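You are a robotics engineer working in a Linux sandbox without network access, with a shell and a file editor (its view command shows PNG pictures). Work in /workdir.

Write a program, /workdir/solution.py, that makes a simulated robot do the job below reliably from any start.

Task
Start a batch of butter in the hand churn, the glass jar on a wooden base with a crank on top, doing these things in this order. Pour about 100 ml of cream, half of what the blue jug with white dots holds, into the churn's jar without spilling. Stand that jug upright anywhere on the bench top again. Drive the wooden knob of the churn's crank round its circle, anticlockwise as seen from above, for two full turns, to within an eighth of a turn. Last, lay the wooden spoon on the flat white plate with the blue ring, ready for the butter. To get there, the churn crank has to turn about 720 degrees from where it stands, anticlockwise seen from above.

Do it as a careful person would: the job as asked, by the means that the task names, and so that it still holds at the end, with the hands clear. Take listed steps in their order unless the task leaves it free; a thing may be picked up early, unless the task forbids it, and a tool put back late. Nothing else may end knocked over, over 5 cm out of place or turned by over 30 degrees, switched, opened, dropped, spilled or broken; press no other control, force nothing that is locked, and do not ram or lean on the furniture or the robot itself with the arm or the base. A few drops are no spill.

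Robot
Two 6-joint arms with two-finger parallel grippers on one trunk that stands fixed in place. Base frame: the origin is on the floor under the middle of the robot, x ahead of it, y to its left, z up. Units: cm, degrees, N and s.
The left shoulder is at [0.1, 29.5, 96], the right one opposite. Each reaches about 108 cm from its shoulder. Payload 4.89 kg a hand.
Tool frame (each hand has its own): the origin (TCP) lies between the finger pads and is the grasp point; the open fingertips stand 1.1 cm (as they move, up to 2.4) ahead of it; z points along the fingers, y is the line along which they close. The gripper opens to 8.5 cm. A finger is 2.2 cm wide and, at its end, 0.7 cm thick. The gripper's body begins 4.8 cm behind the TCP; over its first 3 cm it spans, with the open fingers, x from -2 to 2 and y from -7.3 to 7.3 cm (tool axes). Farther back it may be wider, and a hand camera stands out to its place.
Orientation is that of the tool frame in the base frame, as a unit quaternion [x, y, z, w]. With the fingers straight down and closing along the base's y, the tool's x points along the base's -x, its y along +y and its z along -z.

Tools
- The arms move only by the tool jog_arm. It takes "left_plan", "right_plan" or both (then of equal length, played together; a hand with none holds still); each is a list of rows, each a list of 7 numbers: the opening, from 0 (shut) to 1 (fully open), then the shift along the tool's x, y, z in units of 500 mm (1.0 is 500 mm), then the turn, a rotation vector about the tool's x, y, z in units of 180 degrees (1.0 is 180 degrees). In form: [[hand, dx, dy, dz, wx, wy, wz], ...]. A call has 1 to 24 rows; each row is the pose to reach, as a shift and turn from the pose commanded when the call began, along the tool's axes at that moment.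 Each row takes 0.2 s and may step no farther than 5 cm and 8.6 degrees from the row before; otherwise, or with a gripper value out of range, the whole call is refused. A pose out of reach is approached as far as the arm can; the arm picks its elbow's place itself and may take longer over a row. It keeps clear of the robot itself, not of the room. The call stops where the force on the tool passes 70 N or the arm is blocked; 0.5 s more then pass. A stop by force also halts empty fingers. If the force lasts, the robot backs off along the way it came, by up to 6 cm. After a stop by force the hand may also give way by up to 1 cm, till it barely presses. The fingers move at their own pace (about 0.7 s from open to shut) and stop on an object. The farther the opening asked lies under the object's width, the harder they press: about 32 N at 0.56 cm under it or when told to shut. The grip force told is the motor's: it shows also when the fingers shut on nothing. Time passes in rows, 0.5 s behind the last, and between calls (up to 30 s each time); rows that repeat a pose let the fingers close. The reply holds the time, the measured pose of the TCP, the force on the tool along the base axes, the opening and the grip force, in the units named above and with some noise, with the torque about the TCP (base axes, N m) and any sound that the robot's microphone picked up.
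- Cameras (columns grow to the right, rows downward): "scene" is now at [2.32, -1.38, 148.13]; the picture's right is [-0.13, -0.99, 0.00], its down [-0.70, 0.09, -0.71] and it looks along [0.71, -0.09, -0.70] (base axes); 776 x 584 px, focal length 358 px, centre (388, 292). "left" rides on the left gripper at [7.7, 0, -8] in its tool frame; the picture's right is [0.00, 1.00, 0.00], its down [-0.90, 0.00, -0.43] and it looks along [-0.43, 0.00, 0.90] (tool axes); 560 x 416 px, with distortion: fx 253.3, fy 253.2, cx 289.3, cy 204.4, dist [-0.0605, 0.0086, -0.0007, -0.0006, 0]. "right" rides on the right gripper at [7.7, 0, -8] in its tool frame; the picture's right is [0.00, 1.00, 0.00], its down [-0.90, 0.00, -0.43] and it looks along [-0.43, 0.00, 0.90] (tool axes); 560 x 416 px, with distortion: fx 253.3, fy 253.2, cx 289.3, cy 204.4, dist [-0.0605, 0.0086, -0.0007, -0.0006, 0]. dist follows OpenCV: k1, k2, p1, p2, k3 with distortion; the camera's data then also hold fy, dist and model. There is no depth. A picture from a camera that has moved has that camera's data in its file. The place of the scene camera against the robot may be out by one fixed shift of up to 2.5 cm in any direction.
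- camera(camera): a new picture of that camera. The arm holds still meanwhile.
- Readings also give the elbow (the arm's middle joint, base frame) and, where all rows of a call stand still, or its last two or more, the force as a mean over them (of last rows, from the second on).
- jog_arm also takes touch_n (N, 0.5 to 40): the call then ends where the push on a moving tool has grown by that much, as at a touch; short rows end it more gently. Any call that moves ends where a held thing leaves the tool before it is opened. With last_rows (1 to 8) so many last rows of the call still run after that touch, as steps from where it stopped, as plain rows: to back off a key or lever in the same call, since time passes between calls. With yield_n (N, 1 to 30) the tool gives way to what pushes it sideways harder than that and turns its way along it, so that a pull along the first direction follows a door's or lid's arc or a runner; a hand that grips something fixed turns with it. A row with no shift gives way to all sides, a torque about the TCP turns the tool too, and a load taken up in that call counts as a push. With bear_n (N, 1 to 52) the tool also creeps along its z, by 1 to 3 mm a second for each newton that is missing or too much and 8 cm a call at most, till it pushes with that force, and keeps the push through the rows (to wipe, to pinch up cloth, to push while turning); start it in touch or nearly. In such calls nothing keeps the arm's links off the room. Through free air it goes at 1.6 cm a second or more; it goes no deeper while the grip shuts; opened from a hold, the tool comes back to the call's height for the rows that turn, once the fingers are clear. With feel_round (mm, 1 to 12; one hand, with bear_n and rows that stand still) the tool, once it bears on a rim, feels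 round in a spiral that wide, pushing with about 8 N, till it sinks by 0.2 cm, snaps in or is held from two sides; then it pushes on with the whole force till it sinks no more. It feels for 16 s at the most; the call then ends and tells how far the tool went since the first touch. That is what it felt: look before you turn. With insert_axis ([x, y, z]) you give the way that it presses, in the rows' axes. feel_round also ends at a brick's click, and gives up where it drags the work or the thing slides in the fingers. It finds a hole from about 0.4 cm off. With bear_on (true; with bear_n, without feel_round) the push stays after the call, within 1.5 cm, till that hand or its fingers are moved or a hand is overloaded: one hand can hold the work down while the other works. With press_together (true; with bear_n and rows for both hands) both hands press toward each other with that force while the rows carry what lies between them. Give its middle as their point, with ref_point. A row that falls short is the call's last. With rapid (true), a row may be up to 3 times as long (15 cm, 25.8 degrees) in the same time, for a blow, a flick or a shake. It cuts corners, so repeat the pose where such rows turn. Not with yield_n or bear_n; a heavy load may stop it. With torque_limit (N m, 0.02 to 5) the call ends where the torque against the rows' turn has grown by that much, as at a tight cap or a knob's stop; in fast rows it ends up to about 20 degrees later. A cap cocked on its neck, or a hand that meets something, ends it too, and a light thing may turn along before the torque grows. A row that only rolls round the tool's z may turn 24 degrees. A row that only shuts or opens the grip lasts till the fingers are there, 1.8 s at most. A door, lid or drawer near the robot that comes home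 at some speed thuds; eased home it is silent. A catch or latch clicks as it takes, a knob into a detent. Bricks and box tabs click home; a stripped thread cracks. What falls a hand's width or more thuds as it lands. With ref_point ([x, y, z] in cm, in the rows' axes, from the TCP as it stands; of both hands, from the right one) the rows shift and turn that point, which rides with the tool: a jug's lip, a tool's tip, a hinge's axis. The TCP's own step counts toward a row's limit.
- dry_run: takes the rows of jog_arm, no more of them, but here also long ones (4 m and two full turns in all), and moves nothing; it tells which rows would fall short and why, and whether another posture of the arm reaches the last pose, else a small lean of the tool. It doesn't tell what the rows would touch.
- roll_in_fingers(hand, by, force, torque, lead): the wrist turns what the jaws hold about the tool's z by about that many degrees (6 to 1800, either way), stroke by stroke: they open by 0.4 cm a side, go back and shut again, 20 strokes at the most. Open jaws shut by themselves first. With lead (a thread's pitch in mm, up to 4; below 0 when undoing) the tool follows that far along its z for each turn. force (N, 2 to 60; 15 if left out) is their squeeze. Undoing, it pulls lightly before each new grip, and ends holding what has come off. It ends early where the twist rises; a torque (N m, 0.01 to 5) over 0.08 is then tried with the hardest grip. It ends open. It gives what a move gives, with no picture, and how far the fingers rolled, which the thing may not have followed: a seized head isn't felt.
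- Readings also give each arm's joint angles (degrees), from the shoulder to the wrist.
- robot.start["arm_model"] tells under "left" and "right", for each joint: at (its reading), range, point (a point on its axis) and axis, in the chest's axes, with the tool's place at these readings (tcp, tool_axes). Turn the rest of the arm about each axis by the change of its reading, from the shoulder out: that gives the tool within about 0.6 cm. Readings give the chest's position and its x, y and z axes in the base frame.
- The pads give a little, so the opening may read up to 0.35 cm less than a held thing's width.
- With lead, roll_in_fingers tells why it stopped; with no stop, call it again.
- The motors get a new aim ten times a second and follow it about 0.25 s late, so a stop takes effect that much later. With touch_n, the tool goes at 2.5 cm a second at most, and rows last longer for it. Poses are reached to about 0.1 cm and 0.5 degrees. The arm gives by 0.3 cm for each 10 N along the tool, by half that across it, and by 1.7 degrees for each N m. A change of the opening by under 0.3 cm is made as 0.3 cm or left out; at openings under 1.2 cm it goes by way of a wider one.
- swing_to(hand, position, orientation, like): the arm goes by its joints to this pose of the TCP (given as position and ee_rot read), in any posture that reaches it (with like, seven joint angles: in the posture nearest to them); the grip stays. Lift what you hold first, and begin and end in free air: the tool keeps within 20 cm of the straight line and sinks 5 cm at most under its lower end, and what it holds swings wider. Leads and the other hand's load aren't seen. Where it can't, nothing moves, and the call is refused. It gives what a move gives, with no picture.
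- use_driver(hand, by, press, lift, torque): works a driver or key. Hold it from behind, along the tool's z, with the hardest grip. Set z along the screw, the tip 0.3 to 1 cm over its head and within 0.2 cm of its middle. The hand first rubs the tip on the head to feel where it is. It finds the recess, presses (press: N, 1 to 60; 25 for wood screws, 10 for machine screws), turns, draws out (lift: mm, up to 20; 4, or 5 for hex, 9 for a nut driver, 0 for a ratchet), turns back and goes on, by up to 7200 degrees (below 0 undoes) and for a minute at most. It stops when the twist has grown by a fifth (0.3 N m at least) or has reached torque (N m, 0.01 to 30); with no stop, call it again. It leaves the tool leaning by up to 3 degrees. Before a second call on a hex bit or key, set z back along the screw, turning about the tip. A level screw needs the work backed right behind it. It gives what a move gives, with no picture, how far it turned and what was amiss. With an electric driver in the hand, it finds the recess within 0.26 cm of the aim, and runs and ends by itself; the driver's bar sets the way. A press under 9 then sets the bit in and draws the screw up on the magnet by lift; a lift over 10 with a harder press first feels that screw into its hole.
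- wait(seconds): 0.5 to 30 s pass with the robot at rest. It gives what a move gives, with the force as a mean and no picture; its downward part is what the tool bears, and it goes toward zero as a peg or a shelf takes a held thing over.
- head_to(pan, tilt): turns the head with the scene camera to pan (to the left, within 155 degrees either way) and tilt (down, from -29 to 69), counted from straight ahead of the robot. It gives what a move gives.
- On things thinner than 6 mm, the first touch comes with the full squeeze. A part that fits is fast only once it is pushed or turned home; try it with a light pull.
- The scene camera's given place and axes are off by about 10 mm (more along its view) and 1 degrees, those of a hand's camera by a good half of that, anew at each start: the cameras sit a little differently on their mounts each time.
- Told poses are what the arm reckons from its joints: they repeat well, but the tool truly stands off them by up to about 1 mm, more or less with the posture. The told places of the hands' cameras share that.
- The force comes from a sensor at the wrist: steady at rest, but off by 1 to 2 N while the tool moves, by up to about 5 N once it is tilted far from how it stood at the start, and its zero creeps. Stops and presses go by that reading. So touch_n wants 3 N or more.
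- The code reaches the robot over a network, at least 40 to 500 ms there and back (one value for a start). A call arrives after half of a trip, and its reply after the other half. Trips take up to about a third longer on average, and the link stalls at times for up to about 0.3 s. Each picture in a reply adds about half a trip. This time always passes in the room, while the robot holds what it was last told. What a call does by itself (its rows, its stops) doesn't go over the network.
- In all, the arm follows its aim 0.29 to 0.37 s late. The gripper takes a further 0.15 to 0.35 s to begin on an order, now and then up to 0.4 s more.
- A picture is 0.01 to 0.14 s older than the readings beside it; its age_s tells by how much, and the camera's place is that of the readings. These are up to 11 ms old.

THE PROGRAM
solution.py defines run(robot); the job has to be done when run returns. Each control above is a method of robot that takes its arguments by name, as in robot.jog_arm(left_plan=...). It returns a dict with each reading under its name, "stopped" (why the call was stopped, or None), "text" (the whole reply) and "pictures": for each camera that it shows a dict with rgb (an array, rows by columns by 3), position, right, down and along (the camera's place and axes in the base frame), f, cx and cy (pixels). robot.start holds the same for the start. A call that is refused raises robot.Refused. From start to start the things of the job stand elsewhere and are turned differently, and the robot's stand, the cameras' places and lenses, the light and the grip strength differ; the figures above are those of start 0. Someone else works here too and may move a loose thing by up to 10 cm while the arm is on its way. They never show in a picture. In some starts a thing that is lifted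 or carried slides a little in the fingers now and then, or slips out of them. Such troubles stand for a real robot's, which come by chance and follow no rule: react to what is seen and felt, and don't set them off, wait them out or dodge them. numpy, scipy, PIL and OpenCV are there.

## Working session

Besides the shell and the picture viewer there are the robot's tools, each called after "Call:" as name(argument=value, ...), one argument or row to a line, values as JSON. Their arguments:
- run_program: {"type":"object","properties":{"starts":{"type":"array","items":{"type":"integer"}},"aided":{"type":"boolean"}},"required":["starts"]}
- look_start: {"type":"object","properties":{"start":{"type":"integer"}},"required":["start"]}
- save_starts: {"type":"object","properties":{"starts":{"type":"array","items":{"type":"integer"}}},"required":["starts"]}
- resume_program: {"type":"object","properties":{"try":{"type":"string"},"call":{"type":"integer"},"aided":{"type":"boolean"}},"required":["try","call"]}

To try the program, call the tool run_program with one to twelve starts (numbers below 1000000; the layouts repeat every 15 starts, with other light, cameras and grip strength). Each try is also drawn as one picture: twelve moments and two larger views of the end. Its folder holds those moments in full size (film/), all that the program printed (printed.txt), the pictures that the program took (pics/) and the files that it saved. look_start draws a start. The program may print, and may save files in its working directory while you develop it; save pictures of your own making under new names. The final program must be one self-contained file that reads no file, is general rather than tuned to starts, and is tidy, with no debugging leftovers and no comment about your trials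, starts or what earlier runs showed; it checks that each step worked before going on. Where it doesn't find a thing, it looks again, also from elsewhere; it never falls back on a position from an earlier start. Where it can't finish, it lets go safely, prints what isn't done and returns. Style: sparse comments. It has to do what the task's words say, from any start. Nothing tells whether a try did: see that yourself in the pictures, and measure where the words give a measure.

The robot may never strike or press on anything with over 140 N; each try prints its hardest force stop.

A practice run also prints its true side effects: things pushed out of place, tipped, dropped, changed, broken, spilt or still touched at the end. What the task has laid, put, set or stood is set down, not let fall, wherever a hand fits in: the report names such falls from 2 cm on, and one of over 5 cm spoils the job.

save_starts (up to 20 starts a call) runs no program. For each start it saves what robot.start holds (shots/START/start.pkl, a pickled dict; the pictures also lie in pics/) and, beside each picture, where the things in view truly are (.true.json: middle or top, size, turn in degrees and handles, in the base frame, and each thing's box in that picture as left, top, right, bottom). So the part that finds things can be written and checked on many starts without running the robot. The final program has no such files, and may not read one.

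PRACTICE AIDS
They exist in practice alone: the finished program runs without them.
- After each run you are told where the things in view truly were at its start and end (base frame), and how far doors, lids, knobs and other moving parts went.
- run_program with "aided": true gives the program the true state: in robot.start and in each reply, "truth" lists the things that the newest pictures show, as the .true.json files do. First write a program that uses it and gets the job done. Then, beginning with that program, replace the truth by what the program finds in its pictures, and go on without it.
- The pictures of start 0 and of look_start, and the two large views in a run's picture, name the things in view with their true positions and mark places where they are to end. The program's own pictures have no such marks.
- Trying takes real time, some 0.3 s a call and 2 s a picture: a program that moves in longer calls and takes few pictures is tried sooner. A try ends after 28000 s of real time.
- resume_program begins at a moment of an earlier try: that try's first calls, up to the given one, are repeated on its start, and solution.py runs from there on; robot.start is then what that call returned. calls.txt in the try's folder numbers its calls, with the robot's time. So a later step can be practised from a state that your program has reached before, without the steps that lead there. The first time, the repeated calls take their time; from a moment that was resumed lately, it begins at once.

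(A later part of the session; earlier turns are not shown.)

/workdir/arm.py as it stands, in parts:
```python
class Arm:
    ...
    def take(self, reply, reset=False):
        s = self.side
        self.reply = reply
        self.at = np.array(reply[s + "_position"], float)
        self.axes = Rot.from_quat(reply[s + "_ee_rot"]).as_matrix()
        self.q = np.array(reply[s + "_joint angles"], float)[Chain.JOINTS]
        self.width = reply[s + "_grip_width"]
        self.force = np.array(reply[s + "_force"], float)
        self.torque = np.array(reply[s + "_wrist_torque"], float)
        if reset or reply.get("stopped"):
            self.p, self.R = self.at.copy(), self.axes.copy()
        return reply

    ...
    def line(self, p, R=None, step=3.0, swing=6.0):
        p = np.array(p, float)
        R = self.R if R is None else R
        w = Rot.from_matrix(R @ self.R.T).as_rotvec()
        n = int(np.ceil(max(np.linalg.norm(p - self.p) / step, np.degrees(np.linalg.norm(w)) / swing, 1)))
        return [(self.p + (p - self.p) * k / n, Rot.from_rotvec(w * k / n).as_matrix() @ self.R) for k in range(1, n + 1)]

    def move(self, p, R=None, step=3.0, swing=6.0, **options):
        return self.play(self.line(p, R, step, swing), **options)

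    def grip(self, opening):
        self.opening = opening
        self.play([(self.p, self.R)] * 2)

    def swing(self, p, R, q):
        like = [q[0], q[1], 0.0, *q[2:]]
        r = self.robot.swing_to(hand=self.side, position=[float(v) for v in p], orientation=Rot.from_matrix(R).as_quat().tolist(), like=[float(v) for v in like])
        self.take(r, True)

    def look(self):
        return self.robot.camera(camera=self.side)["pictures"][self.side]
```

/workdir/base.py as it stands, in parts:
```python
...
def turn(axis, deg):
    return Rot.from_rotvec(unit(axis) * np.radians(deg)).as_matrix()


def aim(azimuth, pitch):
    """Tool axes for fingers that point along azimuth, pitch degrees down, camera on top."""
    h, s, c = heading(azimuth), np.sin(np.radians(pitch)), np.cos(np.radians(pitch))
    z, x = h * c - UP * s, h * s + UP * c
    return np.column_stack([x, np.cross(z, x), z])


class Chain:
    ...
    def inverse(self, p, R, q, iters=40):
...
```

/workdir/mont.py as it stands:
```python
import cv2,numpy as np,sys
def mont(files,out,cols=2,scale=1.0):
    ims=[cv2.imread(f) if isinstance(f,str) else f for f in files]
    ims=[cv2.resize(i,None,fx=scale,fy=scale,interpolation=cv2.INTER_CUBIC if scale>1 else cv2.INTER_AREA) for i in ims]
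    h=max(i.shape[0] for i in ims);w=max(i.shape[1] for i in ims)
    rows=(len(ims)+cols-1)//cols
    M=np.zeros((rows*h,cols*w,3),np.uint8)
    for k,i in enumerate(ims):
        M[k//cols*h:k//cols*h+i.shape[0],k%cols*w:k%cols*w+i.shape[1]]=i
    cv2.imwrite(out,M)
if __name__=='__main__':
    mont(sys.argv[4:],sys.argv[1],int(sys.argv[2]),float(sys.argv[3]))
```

View /workdir/v/a.png

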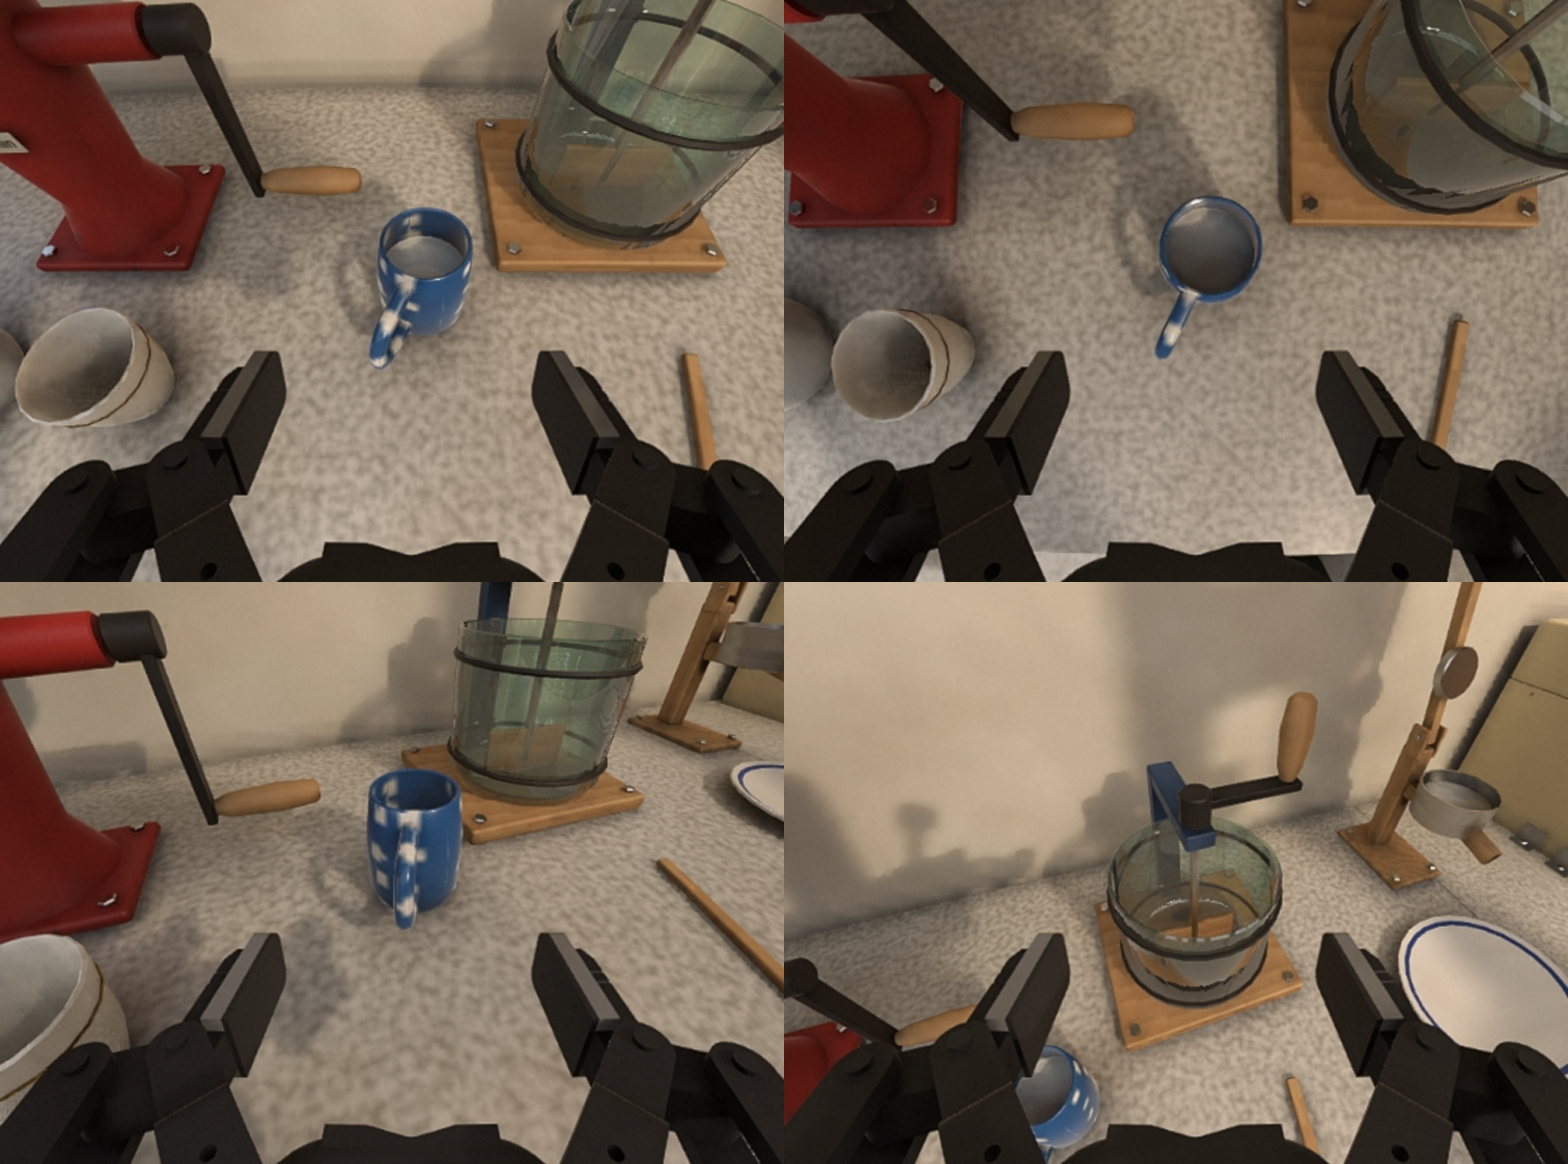

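View /workdir/v/b.png

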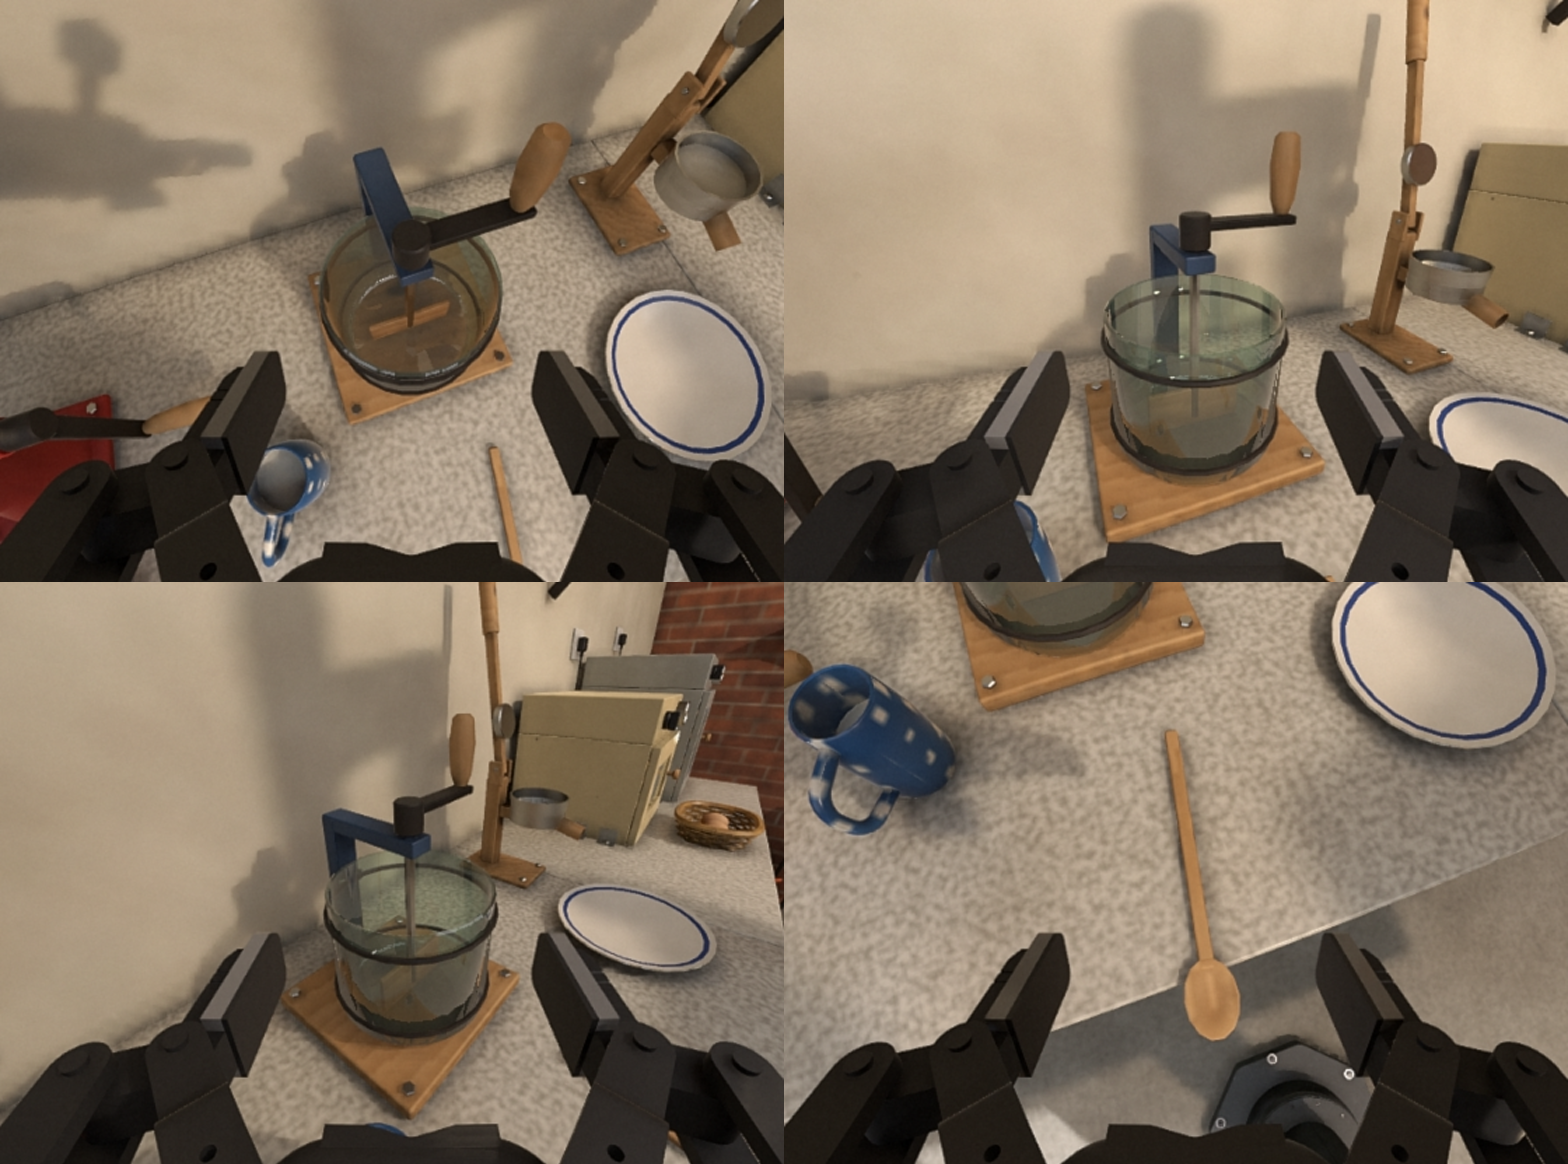

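```bash
cd /workdir; cat > cam.py <<'EOF'


class View:
    """A picture with its camera."""

    def __init__(self, pic):
        self.rgb = np.ascontiguousarray(pic["rgb"][:, :, :3])
        self.c = np.array(pic["position"], float)
        self.R = np.array([pic["right"], pic["down"], pic["along"]], float)
        self.K = np.array([[pic["f"], 0, pic["cx"]], [0, pic.get("fy", pic["f"]), pic["cy"]], [0, 0, 1.0]])
        self.dist = np.array(pic.get("dist", np.zeros(5)), float)

    def project(self, P):
        X = (np.asarray(P, float) - self.c) @ self.R.T
        z = np.maximum(X[..., 2], 1e-3)
        x, y = X[..., 0] / z, X[..., 1] / z
        k1, k2, p1, p2, k3 = self.dist
        r2 = np.minimum(x * x + y * y, 3.0)
        g = 1 + r2 * (k1 + r2 * (k2 + r2 * k3))
        u = x * g + 2 * p1 * x * y + p2 * (r2 + 2 * x * x)
        v = y * g + p1 * (r2 + 2 * y * y) + 2 * p2 * x * y
        return np.stack([self.K[0, 0] * u + self.K[0, 2], self.K[1, 1] * v + self.K[1, 2]], -1)

    def rays(self, uv):
        n = cv2.undistortPoints(np.asarray(uv, float).reshape(-1, 1, 2), self.K, self.dist).reshape(-1, 2)
        d = np.c_[n, np.ones(len(n))] @ self.R
        return d / np.linalg.norm(d, axis=1, keepdims=True)

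    def onto(self, uv, z):
        d = self.rays(uv)
        return self.c + d * ((z - self.c[2]) / d[:, 2])[:, None]
EOF
cat > dev.py <<'EOF'
import json,pickle,glob,os
exec(open('base.py').read()+open('cam.py').read())
from mont import mont
np.set_printoptions(precision=2,suppress=True,linewidth=170)
def loadpic(f):
    f=f.replace('.png','').replace('.json','')
    p=json.load(open(f+'.json')); p['rgb']=cv2.imread(f+'.png')[:,:,::-1].copy(); return p
def load(f): return View(loadpic(f))
def crop(v,P,half,scale,curves=(),grid=False):
    u,w=v.project(P); x0,y0=int(u-half),int(w-half)
    M=np.array([[scale,0,-x0*scale],[0,scale,-y0*scale]],float)
    im=cv2.warpAffine(v.rgb[:,:,::-1],M,(2*half*scale,2*half*scale),flags=cv2.INTER_CUBIC)
    for c in curves:
        for q in v.project(c).reshape(-1,2):
            cv2.circle(im,(int(round((q[0]-x0)*scale)),int(round((q[1]-y0)*scale))),1,(0,255,255),-1)
    if grid:
        for k in range(0,2*half):
            if (x0+k)%20==0: cv2.line(im,(k*scale,0),(k*scale,8),(0,255,0),1); cv2.putText(im,str(x0+k),(k*scale-12,22),0,0.4,(0,255,0))
            if (y0+k)%20==0: cv2.line(im,(0,k*scale),(8,k*scale),(0,255,0),1); cv2.putText(im,str(y0+k),(10,k*scale+4),0,0.4,(0,255,0))
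    return im
def circle(c,r,n=40):
    a=np.linspace(0,2*np.pi,n,endpoint=False); return np.array(c)+r*np.c_[np.cos(a),np.sin(a),0*a]
def tri(vs,uvs):
    A=np.zeros((3,3));b=np.zeros(3)
    for v,uv in zip(vs,uvs):
        d=v.rays([uv])[0];M=np.eye(3)-np.outer(d,d);A+=M;b+=M@v.c
    return np.linalg.solve(A,b)
EOF
cat > t.py <<'EOF'
from dev import *
ims=[]
for n in ['005','007','009','021']:
    v=load(f'runs/003_start0/pics/{n}_left')
    ims.append(crop(v,[77.8,29.5,85],75,5,grid=True))
mont(ims,'v/a.png',2)
EOF
python t.py
```

```text
(no output)
```

View /workdir/v/a.png

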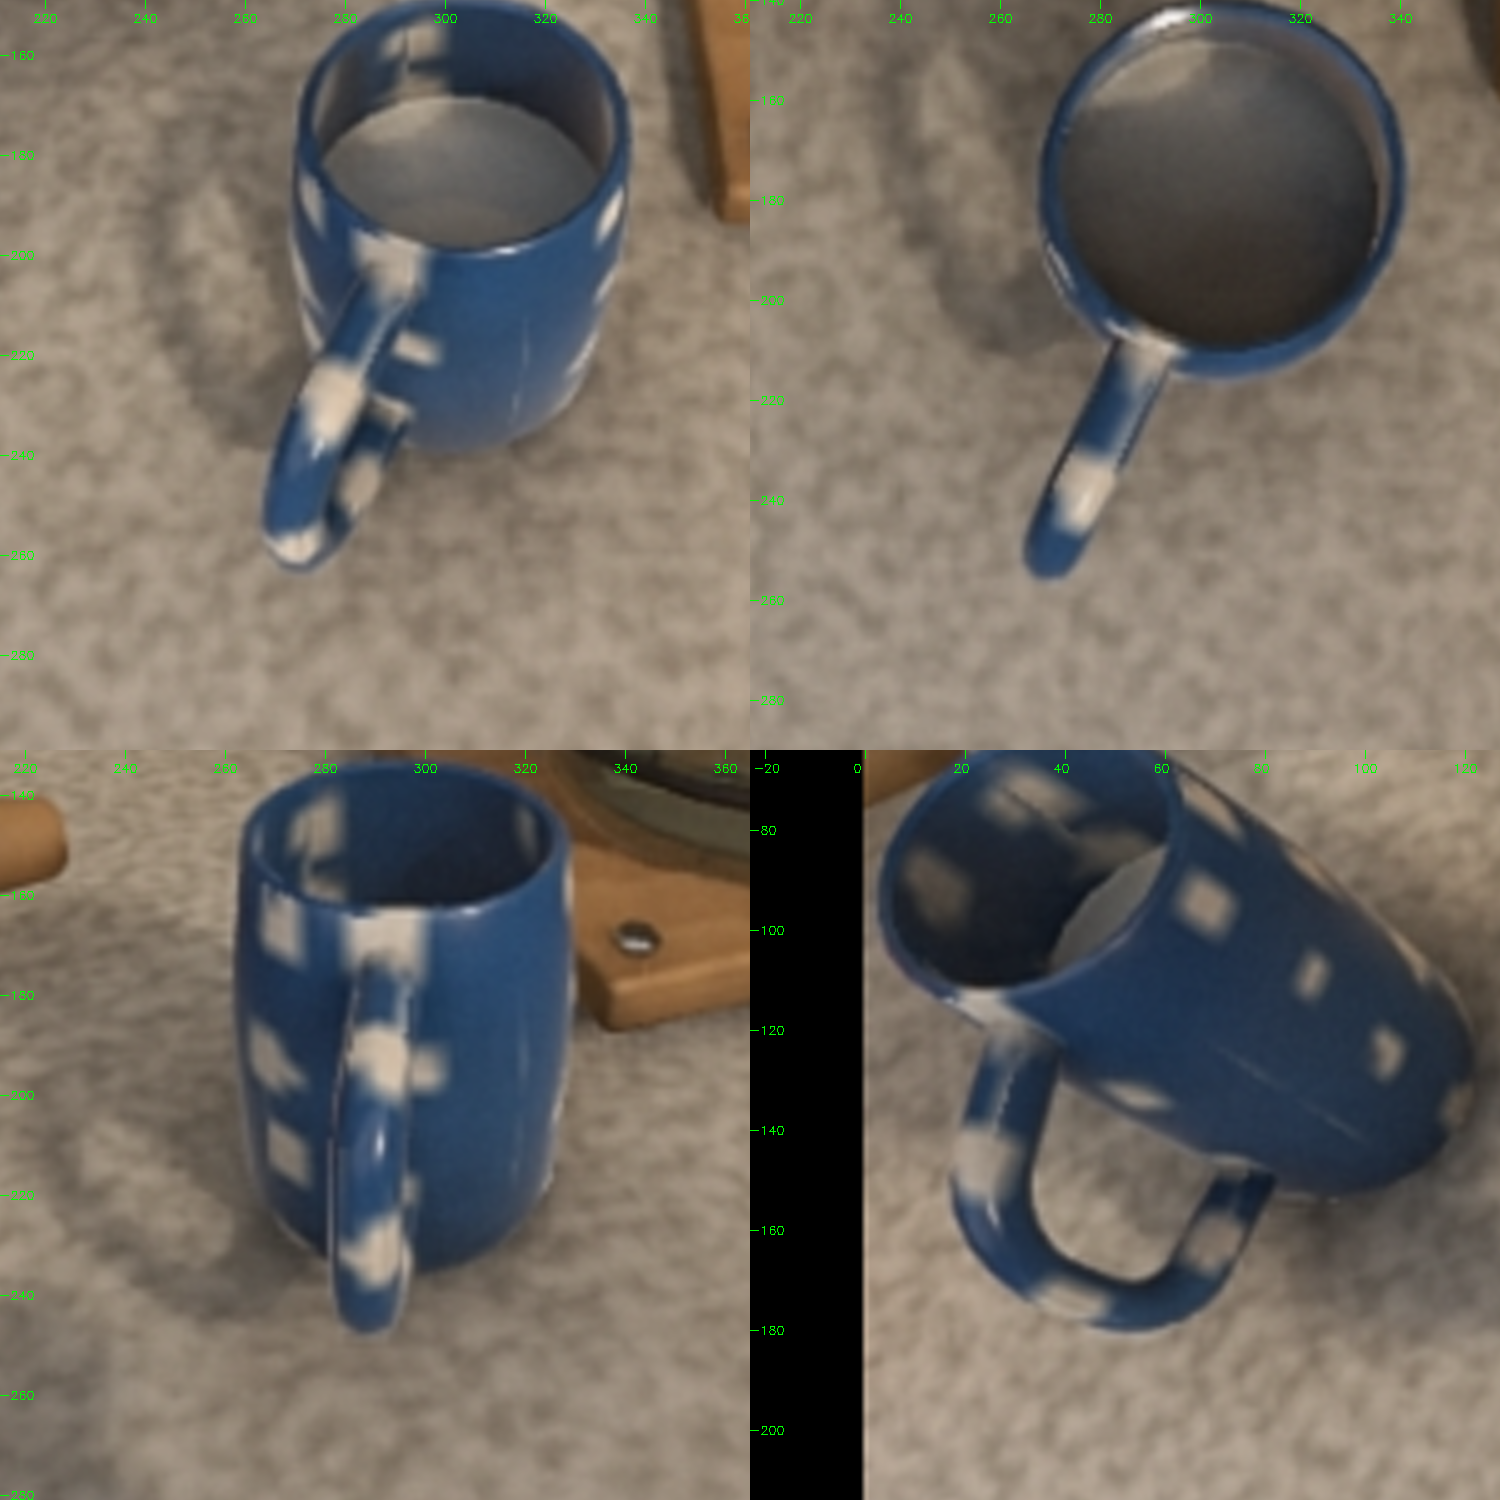

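```bash
cd /workdir; cat > t.py <<'EOF'
from dev import *
V={n:load(f'runs/003_start0/pics/{n}_left') for n in ['002','005','007','009','012','014','016','019','021']}
def T(name,*a):
    vs=[V[n] for n in a[::2]]; uv=[np.array(u)/1.4 for u in a[1::2]]
    P=tri(vs,uv); print(name,P,[np.round(v.project(P)-u,1) for v,u in zip(vs,uv)])
T('sep knob tip','005',(361,180),'007',(1134-784,120),'009',(319,790-582))
T('sep knob root','005',(263,181),'007',(1014-784,122),'009',(216,804-582))
T('sep hub end','005',(208,28),'009',(162,634-582))
T('screw FL','005',(514,247),'007',(1310-784,203),'009',(479,819-582),'012',(1134-784,1028-582),'016',(1119-784,512),'019',(408,1088-582),'021',(990-784,683-582),'014',(357,408))
T('screw FR','005',(711,249),'007',(1527-784,207),'009',(628,789-582),'012',(1287-784,972-582),'016',(1304-784,453),'021',(1184-784,622-582),'014',(499,354))
T('knob top','012',(1300-784,695-582),'014',(552,130),'016',(1287-784,133),'019',(463,715-582))
T('knob root','012',(1289-784,778-582),'016',(1283-784,215),'019',(461,787-582))
T('hub top','012',(1195-784,792-582),'014',(411,232),'016',(1194-784,217),'019',(408,802-582))
T('bracket back top','012',(1159-784,764-582),'014',(368,151),'016',(1162-784,227),'019',(333,812-582))
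T('cup','005',(75,365),'007',(880-784,365))
T('rim','005',(426,241),'007',(1211-784,248),'009',(414,790-582),'021',(830-784,702-582))
T('spoon end','005',(689,354),'007',(1462-784,320),'009',(661,861-582),'021',(1171-784,731-582))
T('press pan','012',(1461-784,790-582),'014',(718,165),'016',(1452-784,262),'019',(540,794-582))
T('press spout','012',(1488-784,856-582),'014',(727,245),'016',(1500-784,320),'019',(582,834-582))
S=[load(f'shots/{s}/pics/000_{c}') for s in range(15) for c in ['scene']]
ims=[crop(load('shots/10/pics/000_scene'),[80,45,98],130,4,grid=True), crop(load('shots/10/pics/000_scene'),[37,10,138],130,4,grid=True)]
mont(ims,'v/a.png',2,0.75)
EOF
python t.py
```

```text
sep knob tip [91.21 33.26 85.04] [array([0.1, 0.3]), array([-0.1, -0.2]), array([ 0. , -0.1])]
sep knob root [90.9  42.09 85.45] [array([ 0.3, -0.6]), array([-0.3,  0.4]), array([-0. ,  0.4])]
sep hub end [91.35 41.62 97.9 ] [array([-1. , -0.6]), array([0.9, 0.7])]
screw FL [85.98 19.07 81.85] [array([1.4, 0.7]), array([ 1.7, -0.6]), array([0.1, 0.8]), array([0.4, 1.3]), array([0.6, 1.1]), array([-2.4,  1.1]), array([-1. , -2.5]), array([-0.8,  0.1])]
screw FR [86.11  0.08 81.9 ] [array([ 0.3, -0.5]), array([ 1.3, -1.4]), array([-1.7,  0.6]), array([0.3, 2.4]), array([0.4, 0. ]), array([ 1. , -2.1]), array([-0.2,  0.3])]
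knob top [ 93.05   1.52 112.17] [array([1.5, 0.2]), array([1.1, 1.5]), array([-0.8, -0.2]), array([-1.4, -0.3])]
knob root [ 93.07   1.02 105.06] [array([0.3, 0.8]), array([ 0., -0.]), array([-0.5, -0.6])]
hub top [ 93.3    9.66 105.42] [array([0.2, 0.1]), array([0.5, 1.3]), array([ 0.8, -0.6]), array([-1.6, -0.1])]
bracket back top [104.3    9.65 102.22] [array([0.6, 0.1]), array([0.7, 0.9]), array([-0.1, -0.6]), array([-1.1,  0.1])]
cup [73.22 50.84 86.44] [array([0.1, 0. ]), array([-0.1,  0. ])]
rim [81.22 27.75 88.88] [array([0.4, 1.6]), array([ 0.6, -1.1]), array([-0.,  1.]), array([-2.3, -1.4])]
spoon end [76.22  5.08 80.25] [array([0.8, 0.4]), array([1. , 0.1]), array([-1.,  1.]), array([-0.6, -0.5])]
press pan [ 94.87 -27.87  97.08] [array([ 0.7, -0.1]), array([1.9, 0.6]), array([-0.9, -1.2]), array([-0.8,  1.3])]
press spout [ 87.01 -27.79  91.97] [array([2.1, 1.4]), array([1.1, 1.1]), array([-1. , -0.5]), array([-2.2, -0.3])]
```

View /workdir/runs/003_start0/film.png

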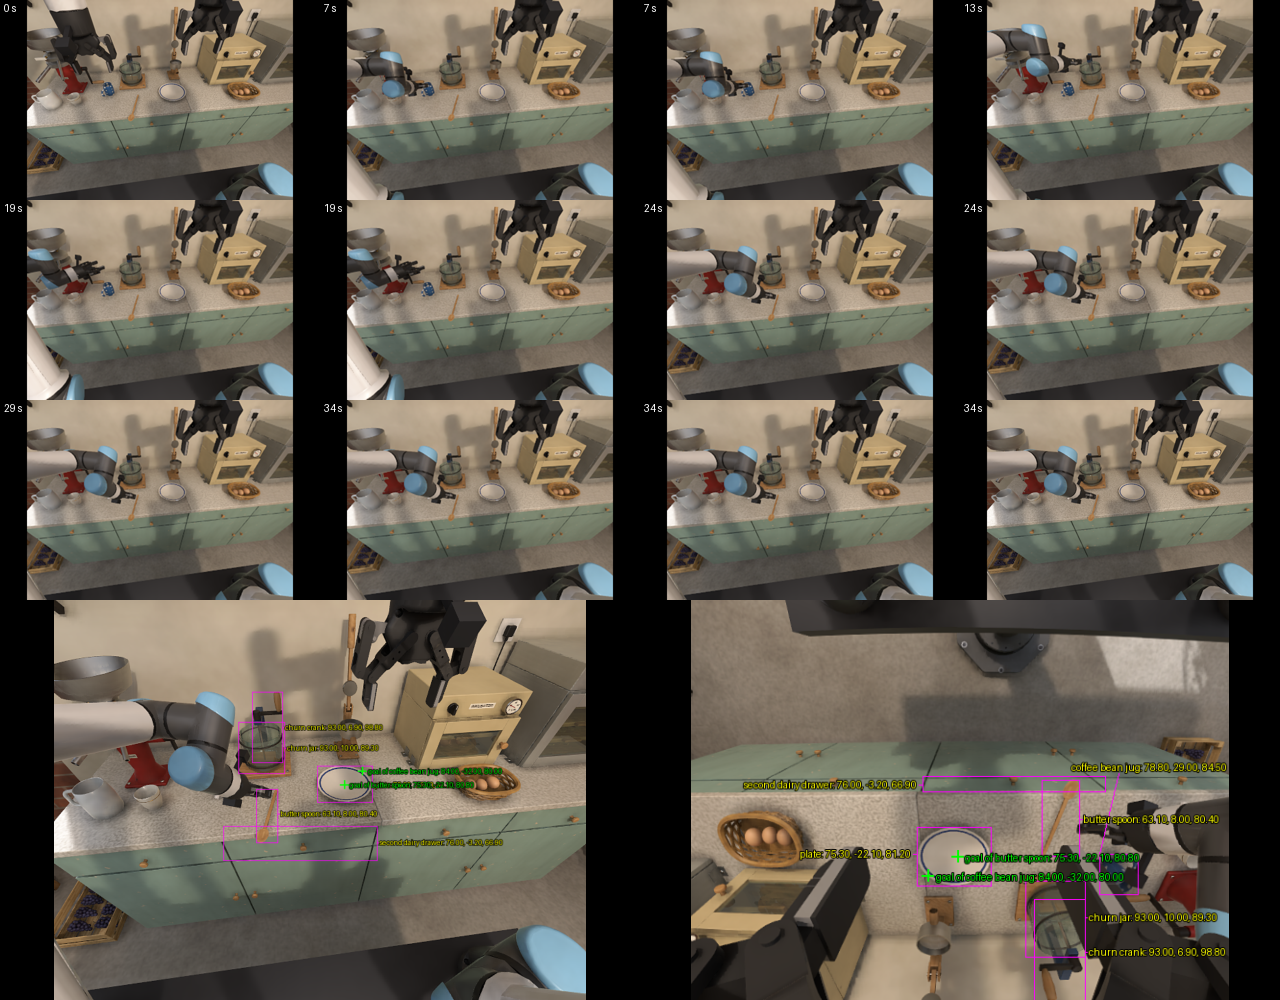

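```bash
cd /workdir; python - <<'EOF'
s=open('arm.py').read()
s=s.replace('''        if reset or reply.get("stopped"):''','''        if reset or reply.get("stopped") or np.linalg.norm(self.at - self.p) > 0.6:''')
open('arm.py','w').write(s)
EOF
cat > ex2.py <<'EOF'


import pickle
def run(robot):
    np.set_printoptions(precision=2,suppress=True,linewidth=150)
    T={t['name']:t for t in robot.start['truth']}
    L=Arm(robot,'left'); Rr=Arm(robot,'right')
    p=np.array([62,12,115.]);R=aim(0,0)
    L.swing(p,R,L.chain.inverse(p,R,[0,0,100,15,-88,0]))
    p=np.array([50,-14,117.]);R=aim(90,-25)
    q=Rr.chain.inverse(p,R,Rr.q); print(q)
    p=np.array([50,-14,112.]);R=aim(70,0)
    try:
        Rr.swing(p,R,Rr.q)
    except robot.Refused as e: print(e)
    print(Rr.q,Rr.at)
    log=[]
    def snap():
        log.append((L.at,L.axes,L.width,Rr.look(),robot.camera(camera='scene')['pictures']['scene']))
    snap()
    L.move(L.p,L.R@turn([0,0,1],90),swing=8); snap()
    L.grip(0.8); snap()
    L.grip(0.3); snap()
    L.grip(0.0); snap(); print(L.width)
    L.grip(1)
    pickle.dump(log,open('grip.pkl','wb'))
    L.move([55,25,118],aim(20,10),swing=8); L.look()
    L.move([55,42,112],aim(20,10),swing=8); L.look()
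    L.move([55,55,112],aim(0,10),swing=8); L.look()
    L.move([60,45,106],aim(10,40),swing=8); L.look()
    L.move([70,22,112],aim(55,10),swing=8); L.look()
    L.move([55,25,118],aim(0,40),swing=8)
    Rr.move([55,-20,112],aim(0,10),swing=8); Rr.look()
    Rr.move([60,-5,112],aim(-30,10),swing=8); Rr.look()
EOF
cat base.py arm.py ex2.py > solution.py
```

```text
(no output)
```

Call:
run_program(
  starts=[0],
  aided=true,
)

```text
start 0: the program ran to its end; ended at 38 s after 32 calls; force stops 0; side effects: none; picture: runs/004_start0/film.png
truly, at the start (base frame, cm): coffee bean jug middle [78.8, 29.0, 84.5], turned 155.0 degrees; churn jar middle [93.0, 10.0, 89.3], turned -90.0 degrees; dairy bench top [84.0, -32.0, 80.0], turned -90.0 degrees; churn crank middle [93.0, 6.9, 98.8], turned to 0.0 degrees (shut 0.0, open 360.0); butter spoon middle [63.1, 8.0, 80.4], turned 169.0 degrees; plate middle [75.3, -22.1, 81.2], turned -110.0 degrees
truly, at the end (base frame, cm): coffee bean jug middle [78.8, 29.0, 84.5], turned 155.0 degrees; churn jar middle [93.0, 10.0, 89.3], turned -90.0 degrees; dairy bench top [84.0, -32.0, 80.0], turned -90.0 degrees; churn crank middle [93.0, 6.9, 98.8], turned to 0.0 degrees (shut 0.0, open 360.0); butter spoon middle [63.1, 8.0, 80.4], turned 169.0 degrees; plate middle [75.3, -22.1, 81.2], turned -110.0 degrees; separator cock middle [80.3, 59.6, 112.2], turned to 0.0 degrees (shut 0.0, open 90.0)
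truly, parts that move: churn crank turns from 0 (shut) to 360 (open) degrees: 0 at the start, 0 to 0 on the way, 0 at the end; separator cock turns from 0 (shut) to 90 (open) degrees: 0 at the start, 0 to 0 on the way, 0 at the end; separator crank turns from 0 (shut) to 360 (open) degrees: 0 at the start, 0 to 0 on the way, 0 at the end; first dairy drawer slides from 0 (shut) to 374 (open) mm: -0 at the start, -0 to -0 on the way, -0 at the end
[ -9.7   28.36  97.96 -33.79  26.68 -67.95]
[-13.4  -3.  117.9  26.3  -6.5   1.4] [ 50.02 -13.99 112.  ]
0.0
```

```bash
cd /workdir; ls runs/004_start0 runs/004_start0/pics | grep -v json; cat > t.py <<'EOF'
from dev import *
log=pickle.load(open('runs/004_start0/grip.pkl','rb'))
ims=[]
for k,(p,R,w,pr,ps) in enumerate(log[:5]):
    if k in (1,):continue
    v=View(pr)
    g=np.array([[a,0,z] if k==0 else [0,a,z] for a in range(-10,13,2) for z in range(-20,5,2)],float)
    ims.append(crop(v,p+R@[0,0,-6],125,3,[p+g@R.T]))
    u=v.project(p)-v.project(p+R@[0,0,-6]).astype(int)+125
    cv2.circle(ims[-1],tuple((u*3).astype(int).tolist()),4,(0,0,255),1)
mont(ims,'v/a.png',2,0.9)
fs=sorted(glob.glob('runs/004_start0/pics/*left.png'))[1:]+sorted(glob.glob('runs/004_start0/pics/*right.png'))[-1:]
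print(fs); mont(fs,'v/b.png',3)
EOF
python t.py
```

```text
runs/004_start0:
calls.txt
film
film.png
grip.pkl
pics
printed.txt
solution.py

runs/004_start0/pics:
000_left.png
000_right.png
000_scene.png
004_right.png
005_scene.png
007_right.png
008_scene.png
010_right.png
011_scene.png
013_right.png
014_scene.png
016_right.png
017_scene.png
021_left.png
023_left.png
025_left.png
028_left.png
030_left.png
034_right.png
036_right.png
['runs/004_start0/pics/021_left.png', 'runs/004_start0/pics/023_left.png', 'runs/004_start0/pics/025_left.png', 'runs/004_start0/pics/028_left.png', 'runs/004_start0/pics/030_left.png', 'runs/004_start0/pics/036_right.png']
```

View /workdir/v/a.png

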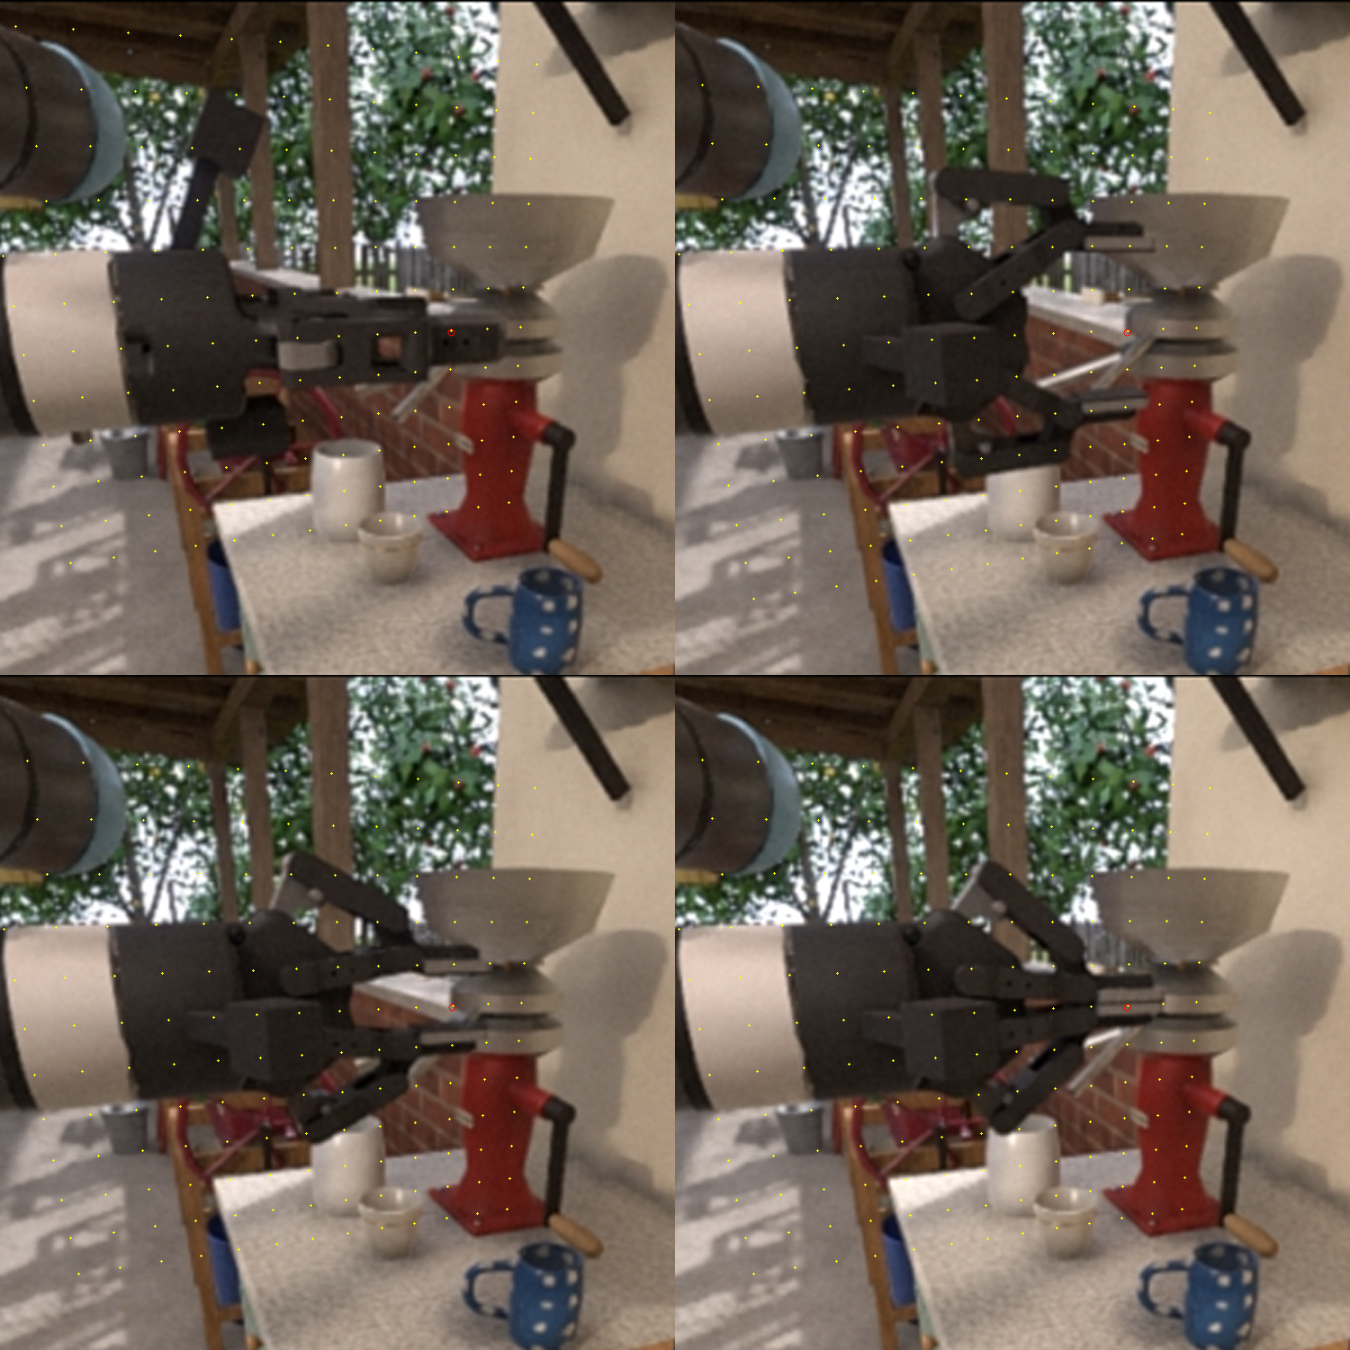

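View /workdir/v/b.png

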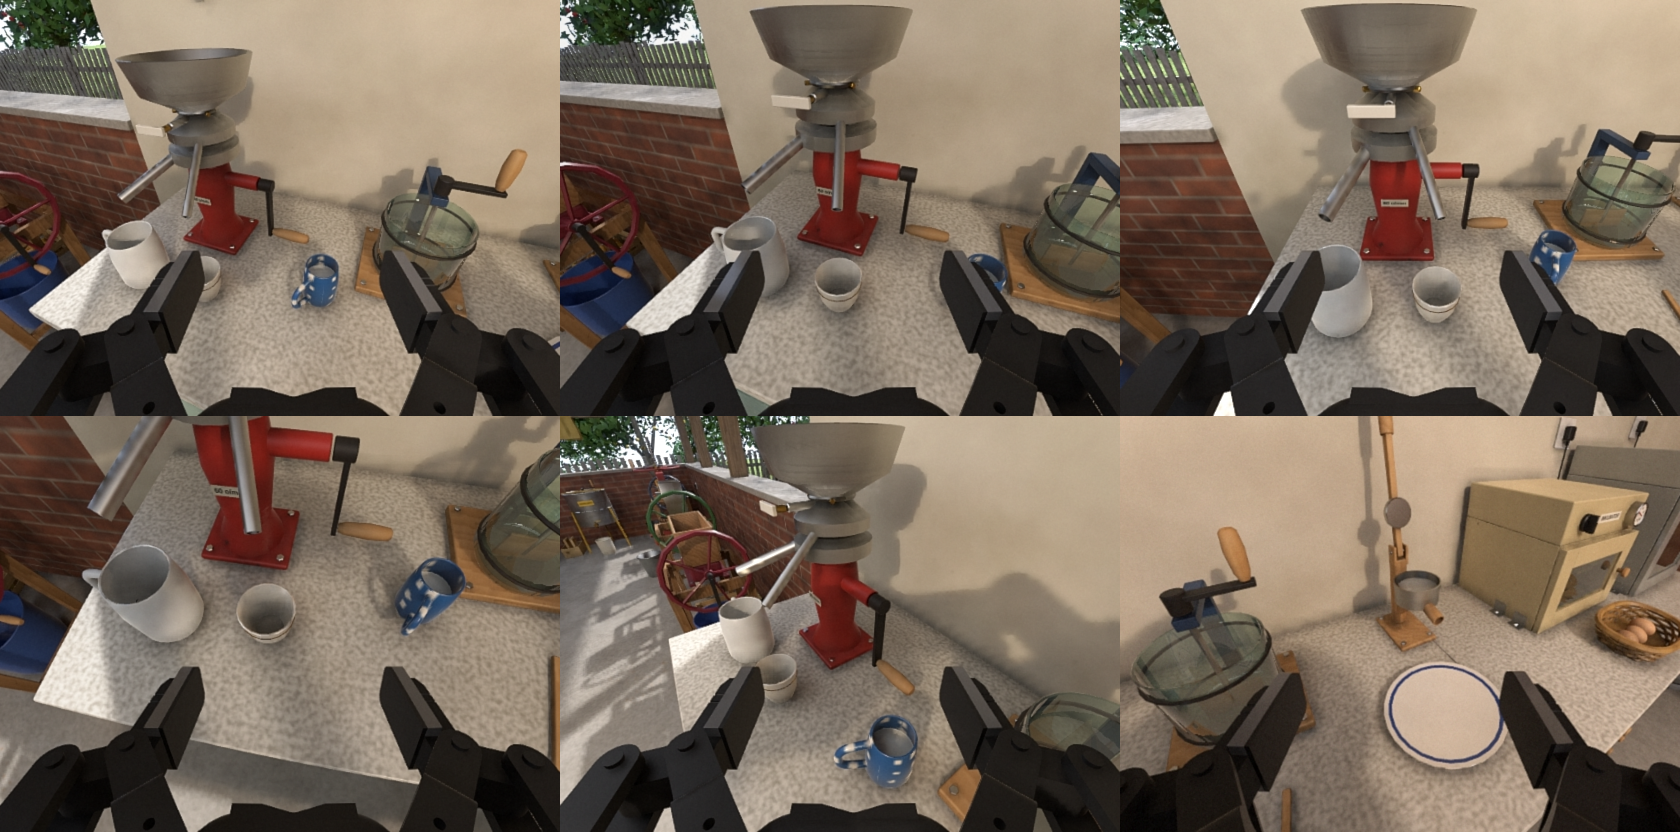

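```bash
cd /workdir; cat > t.py <<'EOF'
from dev import *
V={n:load(f'runs/004_start0/pics/{n}_left') for n in ['021','023','025','028','030']}
V['r']=load('runs/004_start0/pics/036_right');V['r0']=load('runs/004_start0/pics/034_right');V['s']=load('runs/004_start0/pics/000_scene')
def T(name,*a):
    vs=[V[n] for n in a[::2]]; uv=[np.array(u)%[560,416] if n!='s' else np.array(u) for n,u in zip(a[::2],a[1::2])]
    P=tri(vs,uv); print(name,P-[93,10,80],[np.round(v.project(P)-u,1) for v,u in zip(vs,uv)])
T('spout1 end','021',(186,216),'023',(837,209),'025',(1442,218),'028',(252,531),'030',(765,606))
T('spout1 root','021',(197,146),'023',(839,123),'025',(1414,128),'030',(808,535))
T('spout2 end','021',(122,197),'023',(749,189),'025',(1325,218),'028',(98,512),'030',(738,571))
T('spout2 root','021',(170,157),'023',(802,141),'025',(1365,148),'030',(796,545))
T('bowl top','021',(184,57),'023',(831,10),'025',(1388,9),'030',(826,427))
T('bowl bottom','021',(197,112),'023',(832,84),'025',(1390,88),'030',(827,499))
T('body','021',(204,155),'023',(837,140),'025',(1394,148),'030',(835,551))
T('cock','021',(137,129),'023',(772,101),'025',(1348,111))
T('cup top','023',(838,273),'025',(1436,283),'028',(266,607))
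T('white jug top','021',(130,235),'023',(750,233),'028',(134,574),'030',(742,607))
T('base FR','021',(237,254),'023',(863,255),'025',(1434,260),'028',(290,568),'030',(829,668))
print(np.linalg.norm(V['021'].c-[91,57,122]))
T('incub top front left','r',(1538,510),'s',(549,150))
T('incub top back left','r',(1469,484),'s',(518,101))
T('incub bot front left','r',(1538,630),'s',(532,248))
print(V['s'].onto([(532,248),(497,196),(585,268),(681,268),(630,285),(476,329),(0,370),(250,355)],80)-[93,10,80])
T('lever top','r0',(0,0),'s',(435,20)) if 0 else 0
T('press disc','r',(1396,512),'s',(432,128))
T('press pan','r',(1417,579),'s',(434,180))
T('press base FL','r',(1407,650),'s',(415,233))
EOF
python t.py
```

```text
spout1 end [-18.72  40.76  20.33] [array([-0.6,  0.7]), array([ 0.1, -0.1]), array([-0.4, -0.4]), array([ 0.8, -1.7]), array([-0.2,  0.5])]
spout1 root [-8.46 44.3  28.6 ] [array([-1.5, -0.3]), array([0.6, 0.2]), array([0.5, 0.9]), array([ 1. , -0.4])]
spout2 end [-18.66  55.89  20.42] [array([-0.6,  1.8]), array([-2.5, -0.9]), array([ 1.4, -1.9]), array([ 0.8, -2.1]), array([0.5, 1. ])]
spout2 root [-7.79 51.85 24.83] [array([1.2, 0. ]), array([-1.2, -1.9]), array([0.7, 3. ]), array([-0.3, -0.9])]
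bowl top [-2.37 47.9  43.1 ] [array([ 0.2, -2.6]), array([-0.9,  0.7]), array([0.8, 1.1]), array([-0.5,  1.6])]
bowl bottom [-2.36 47.97 32.93] [array([-1.9, -0.4]), array([0.2, 0.3]), array([0.9, 0.7]), array([ 1.3, -0.3])]
body [-1.74 47.89 23.09] [array([2.1, 0.6]), array([-1.2, -0.7]), array([-0.4, -1.7]), array([-1.4,  1.2])]
cock [-12.92  52.64  32.33] [array([-0.2,  0.2]), array([ 0.5, -0.5]), array([-0.3,  0.3])]
cup top [-19.67  40.61   7.87] [array([-0.1,  0.8]), array([0.8, 0.3]), array([-1. , -1.4])]
white jug top [-19.95  56.57  12.07] [array([-0.7, -0.1]), array([-0. , -0.2]), array([ 0. , -2.8]), array([-0.7,  1.7])]
base FR [-8.73 39.57  1.59] [array([-2.2,  0.4]), array([0.1, 0.2]), array([ 1.4, -1.5]), array([-1.5, -0.5]), array([1.3, 1.6])]
54.5172449780801
incub top front left [ -2.76 -65.28  28.8 ] [array([0.8, 3. ]), array([-0.2, -2.6])]
incub top back left [ 22.28 -66.05  32.11] [array([-0.8, -1.7]), array([0.4, 1.8])]
incub bot front left [-12.05 -64.38   2.84] [array([-0.1,  0.3]), array([ 0.1, -0.3])]
[[  -8.76  -66.59    0.  ]
 [  22.8   -66.53    0.  ]
 [ -19.7   -77.98    0.  ]
 [ -23.21 -105.59    0.  ]
 [ -28.01  -86.61    0.  ]
 [ -37.81  -39.81    0.  ]
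 [ -35.86   68.3     0.  ]
 [ -38.72   13.94    0.  ]]
press disc [ 11.99 -37.29  29.18] [array([-1.4, -2.2]), array([0.8, 1.8])]
press pan [  0.36 -35.94  19.08] [array([-0.4, -3.6]), array([-0.2,  2.6])]
press base FL [ -6.2  -30.04   7.08] [array([-0.,  0.]), array([ 0., -0.])]
```

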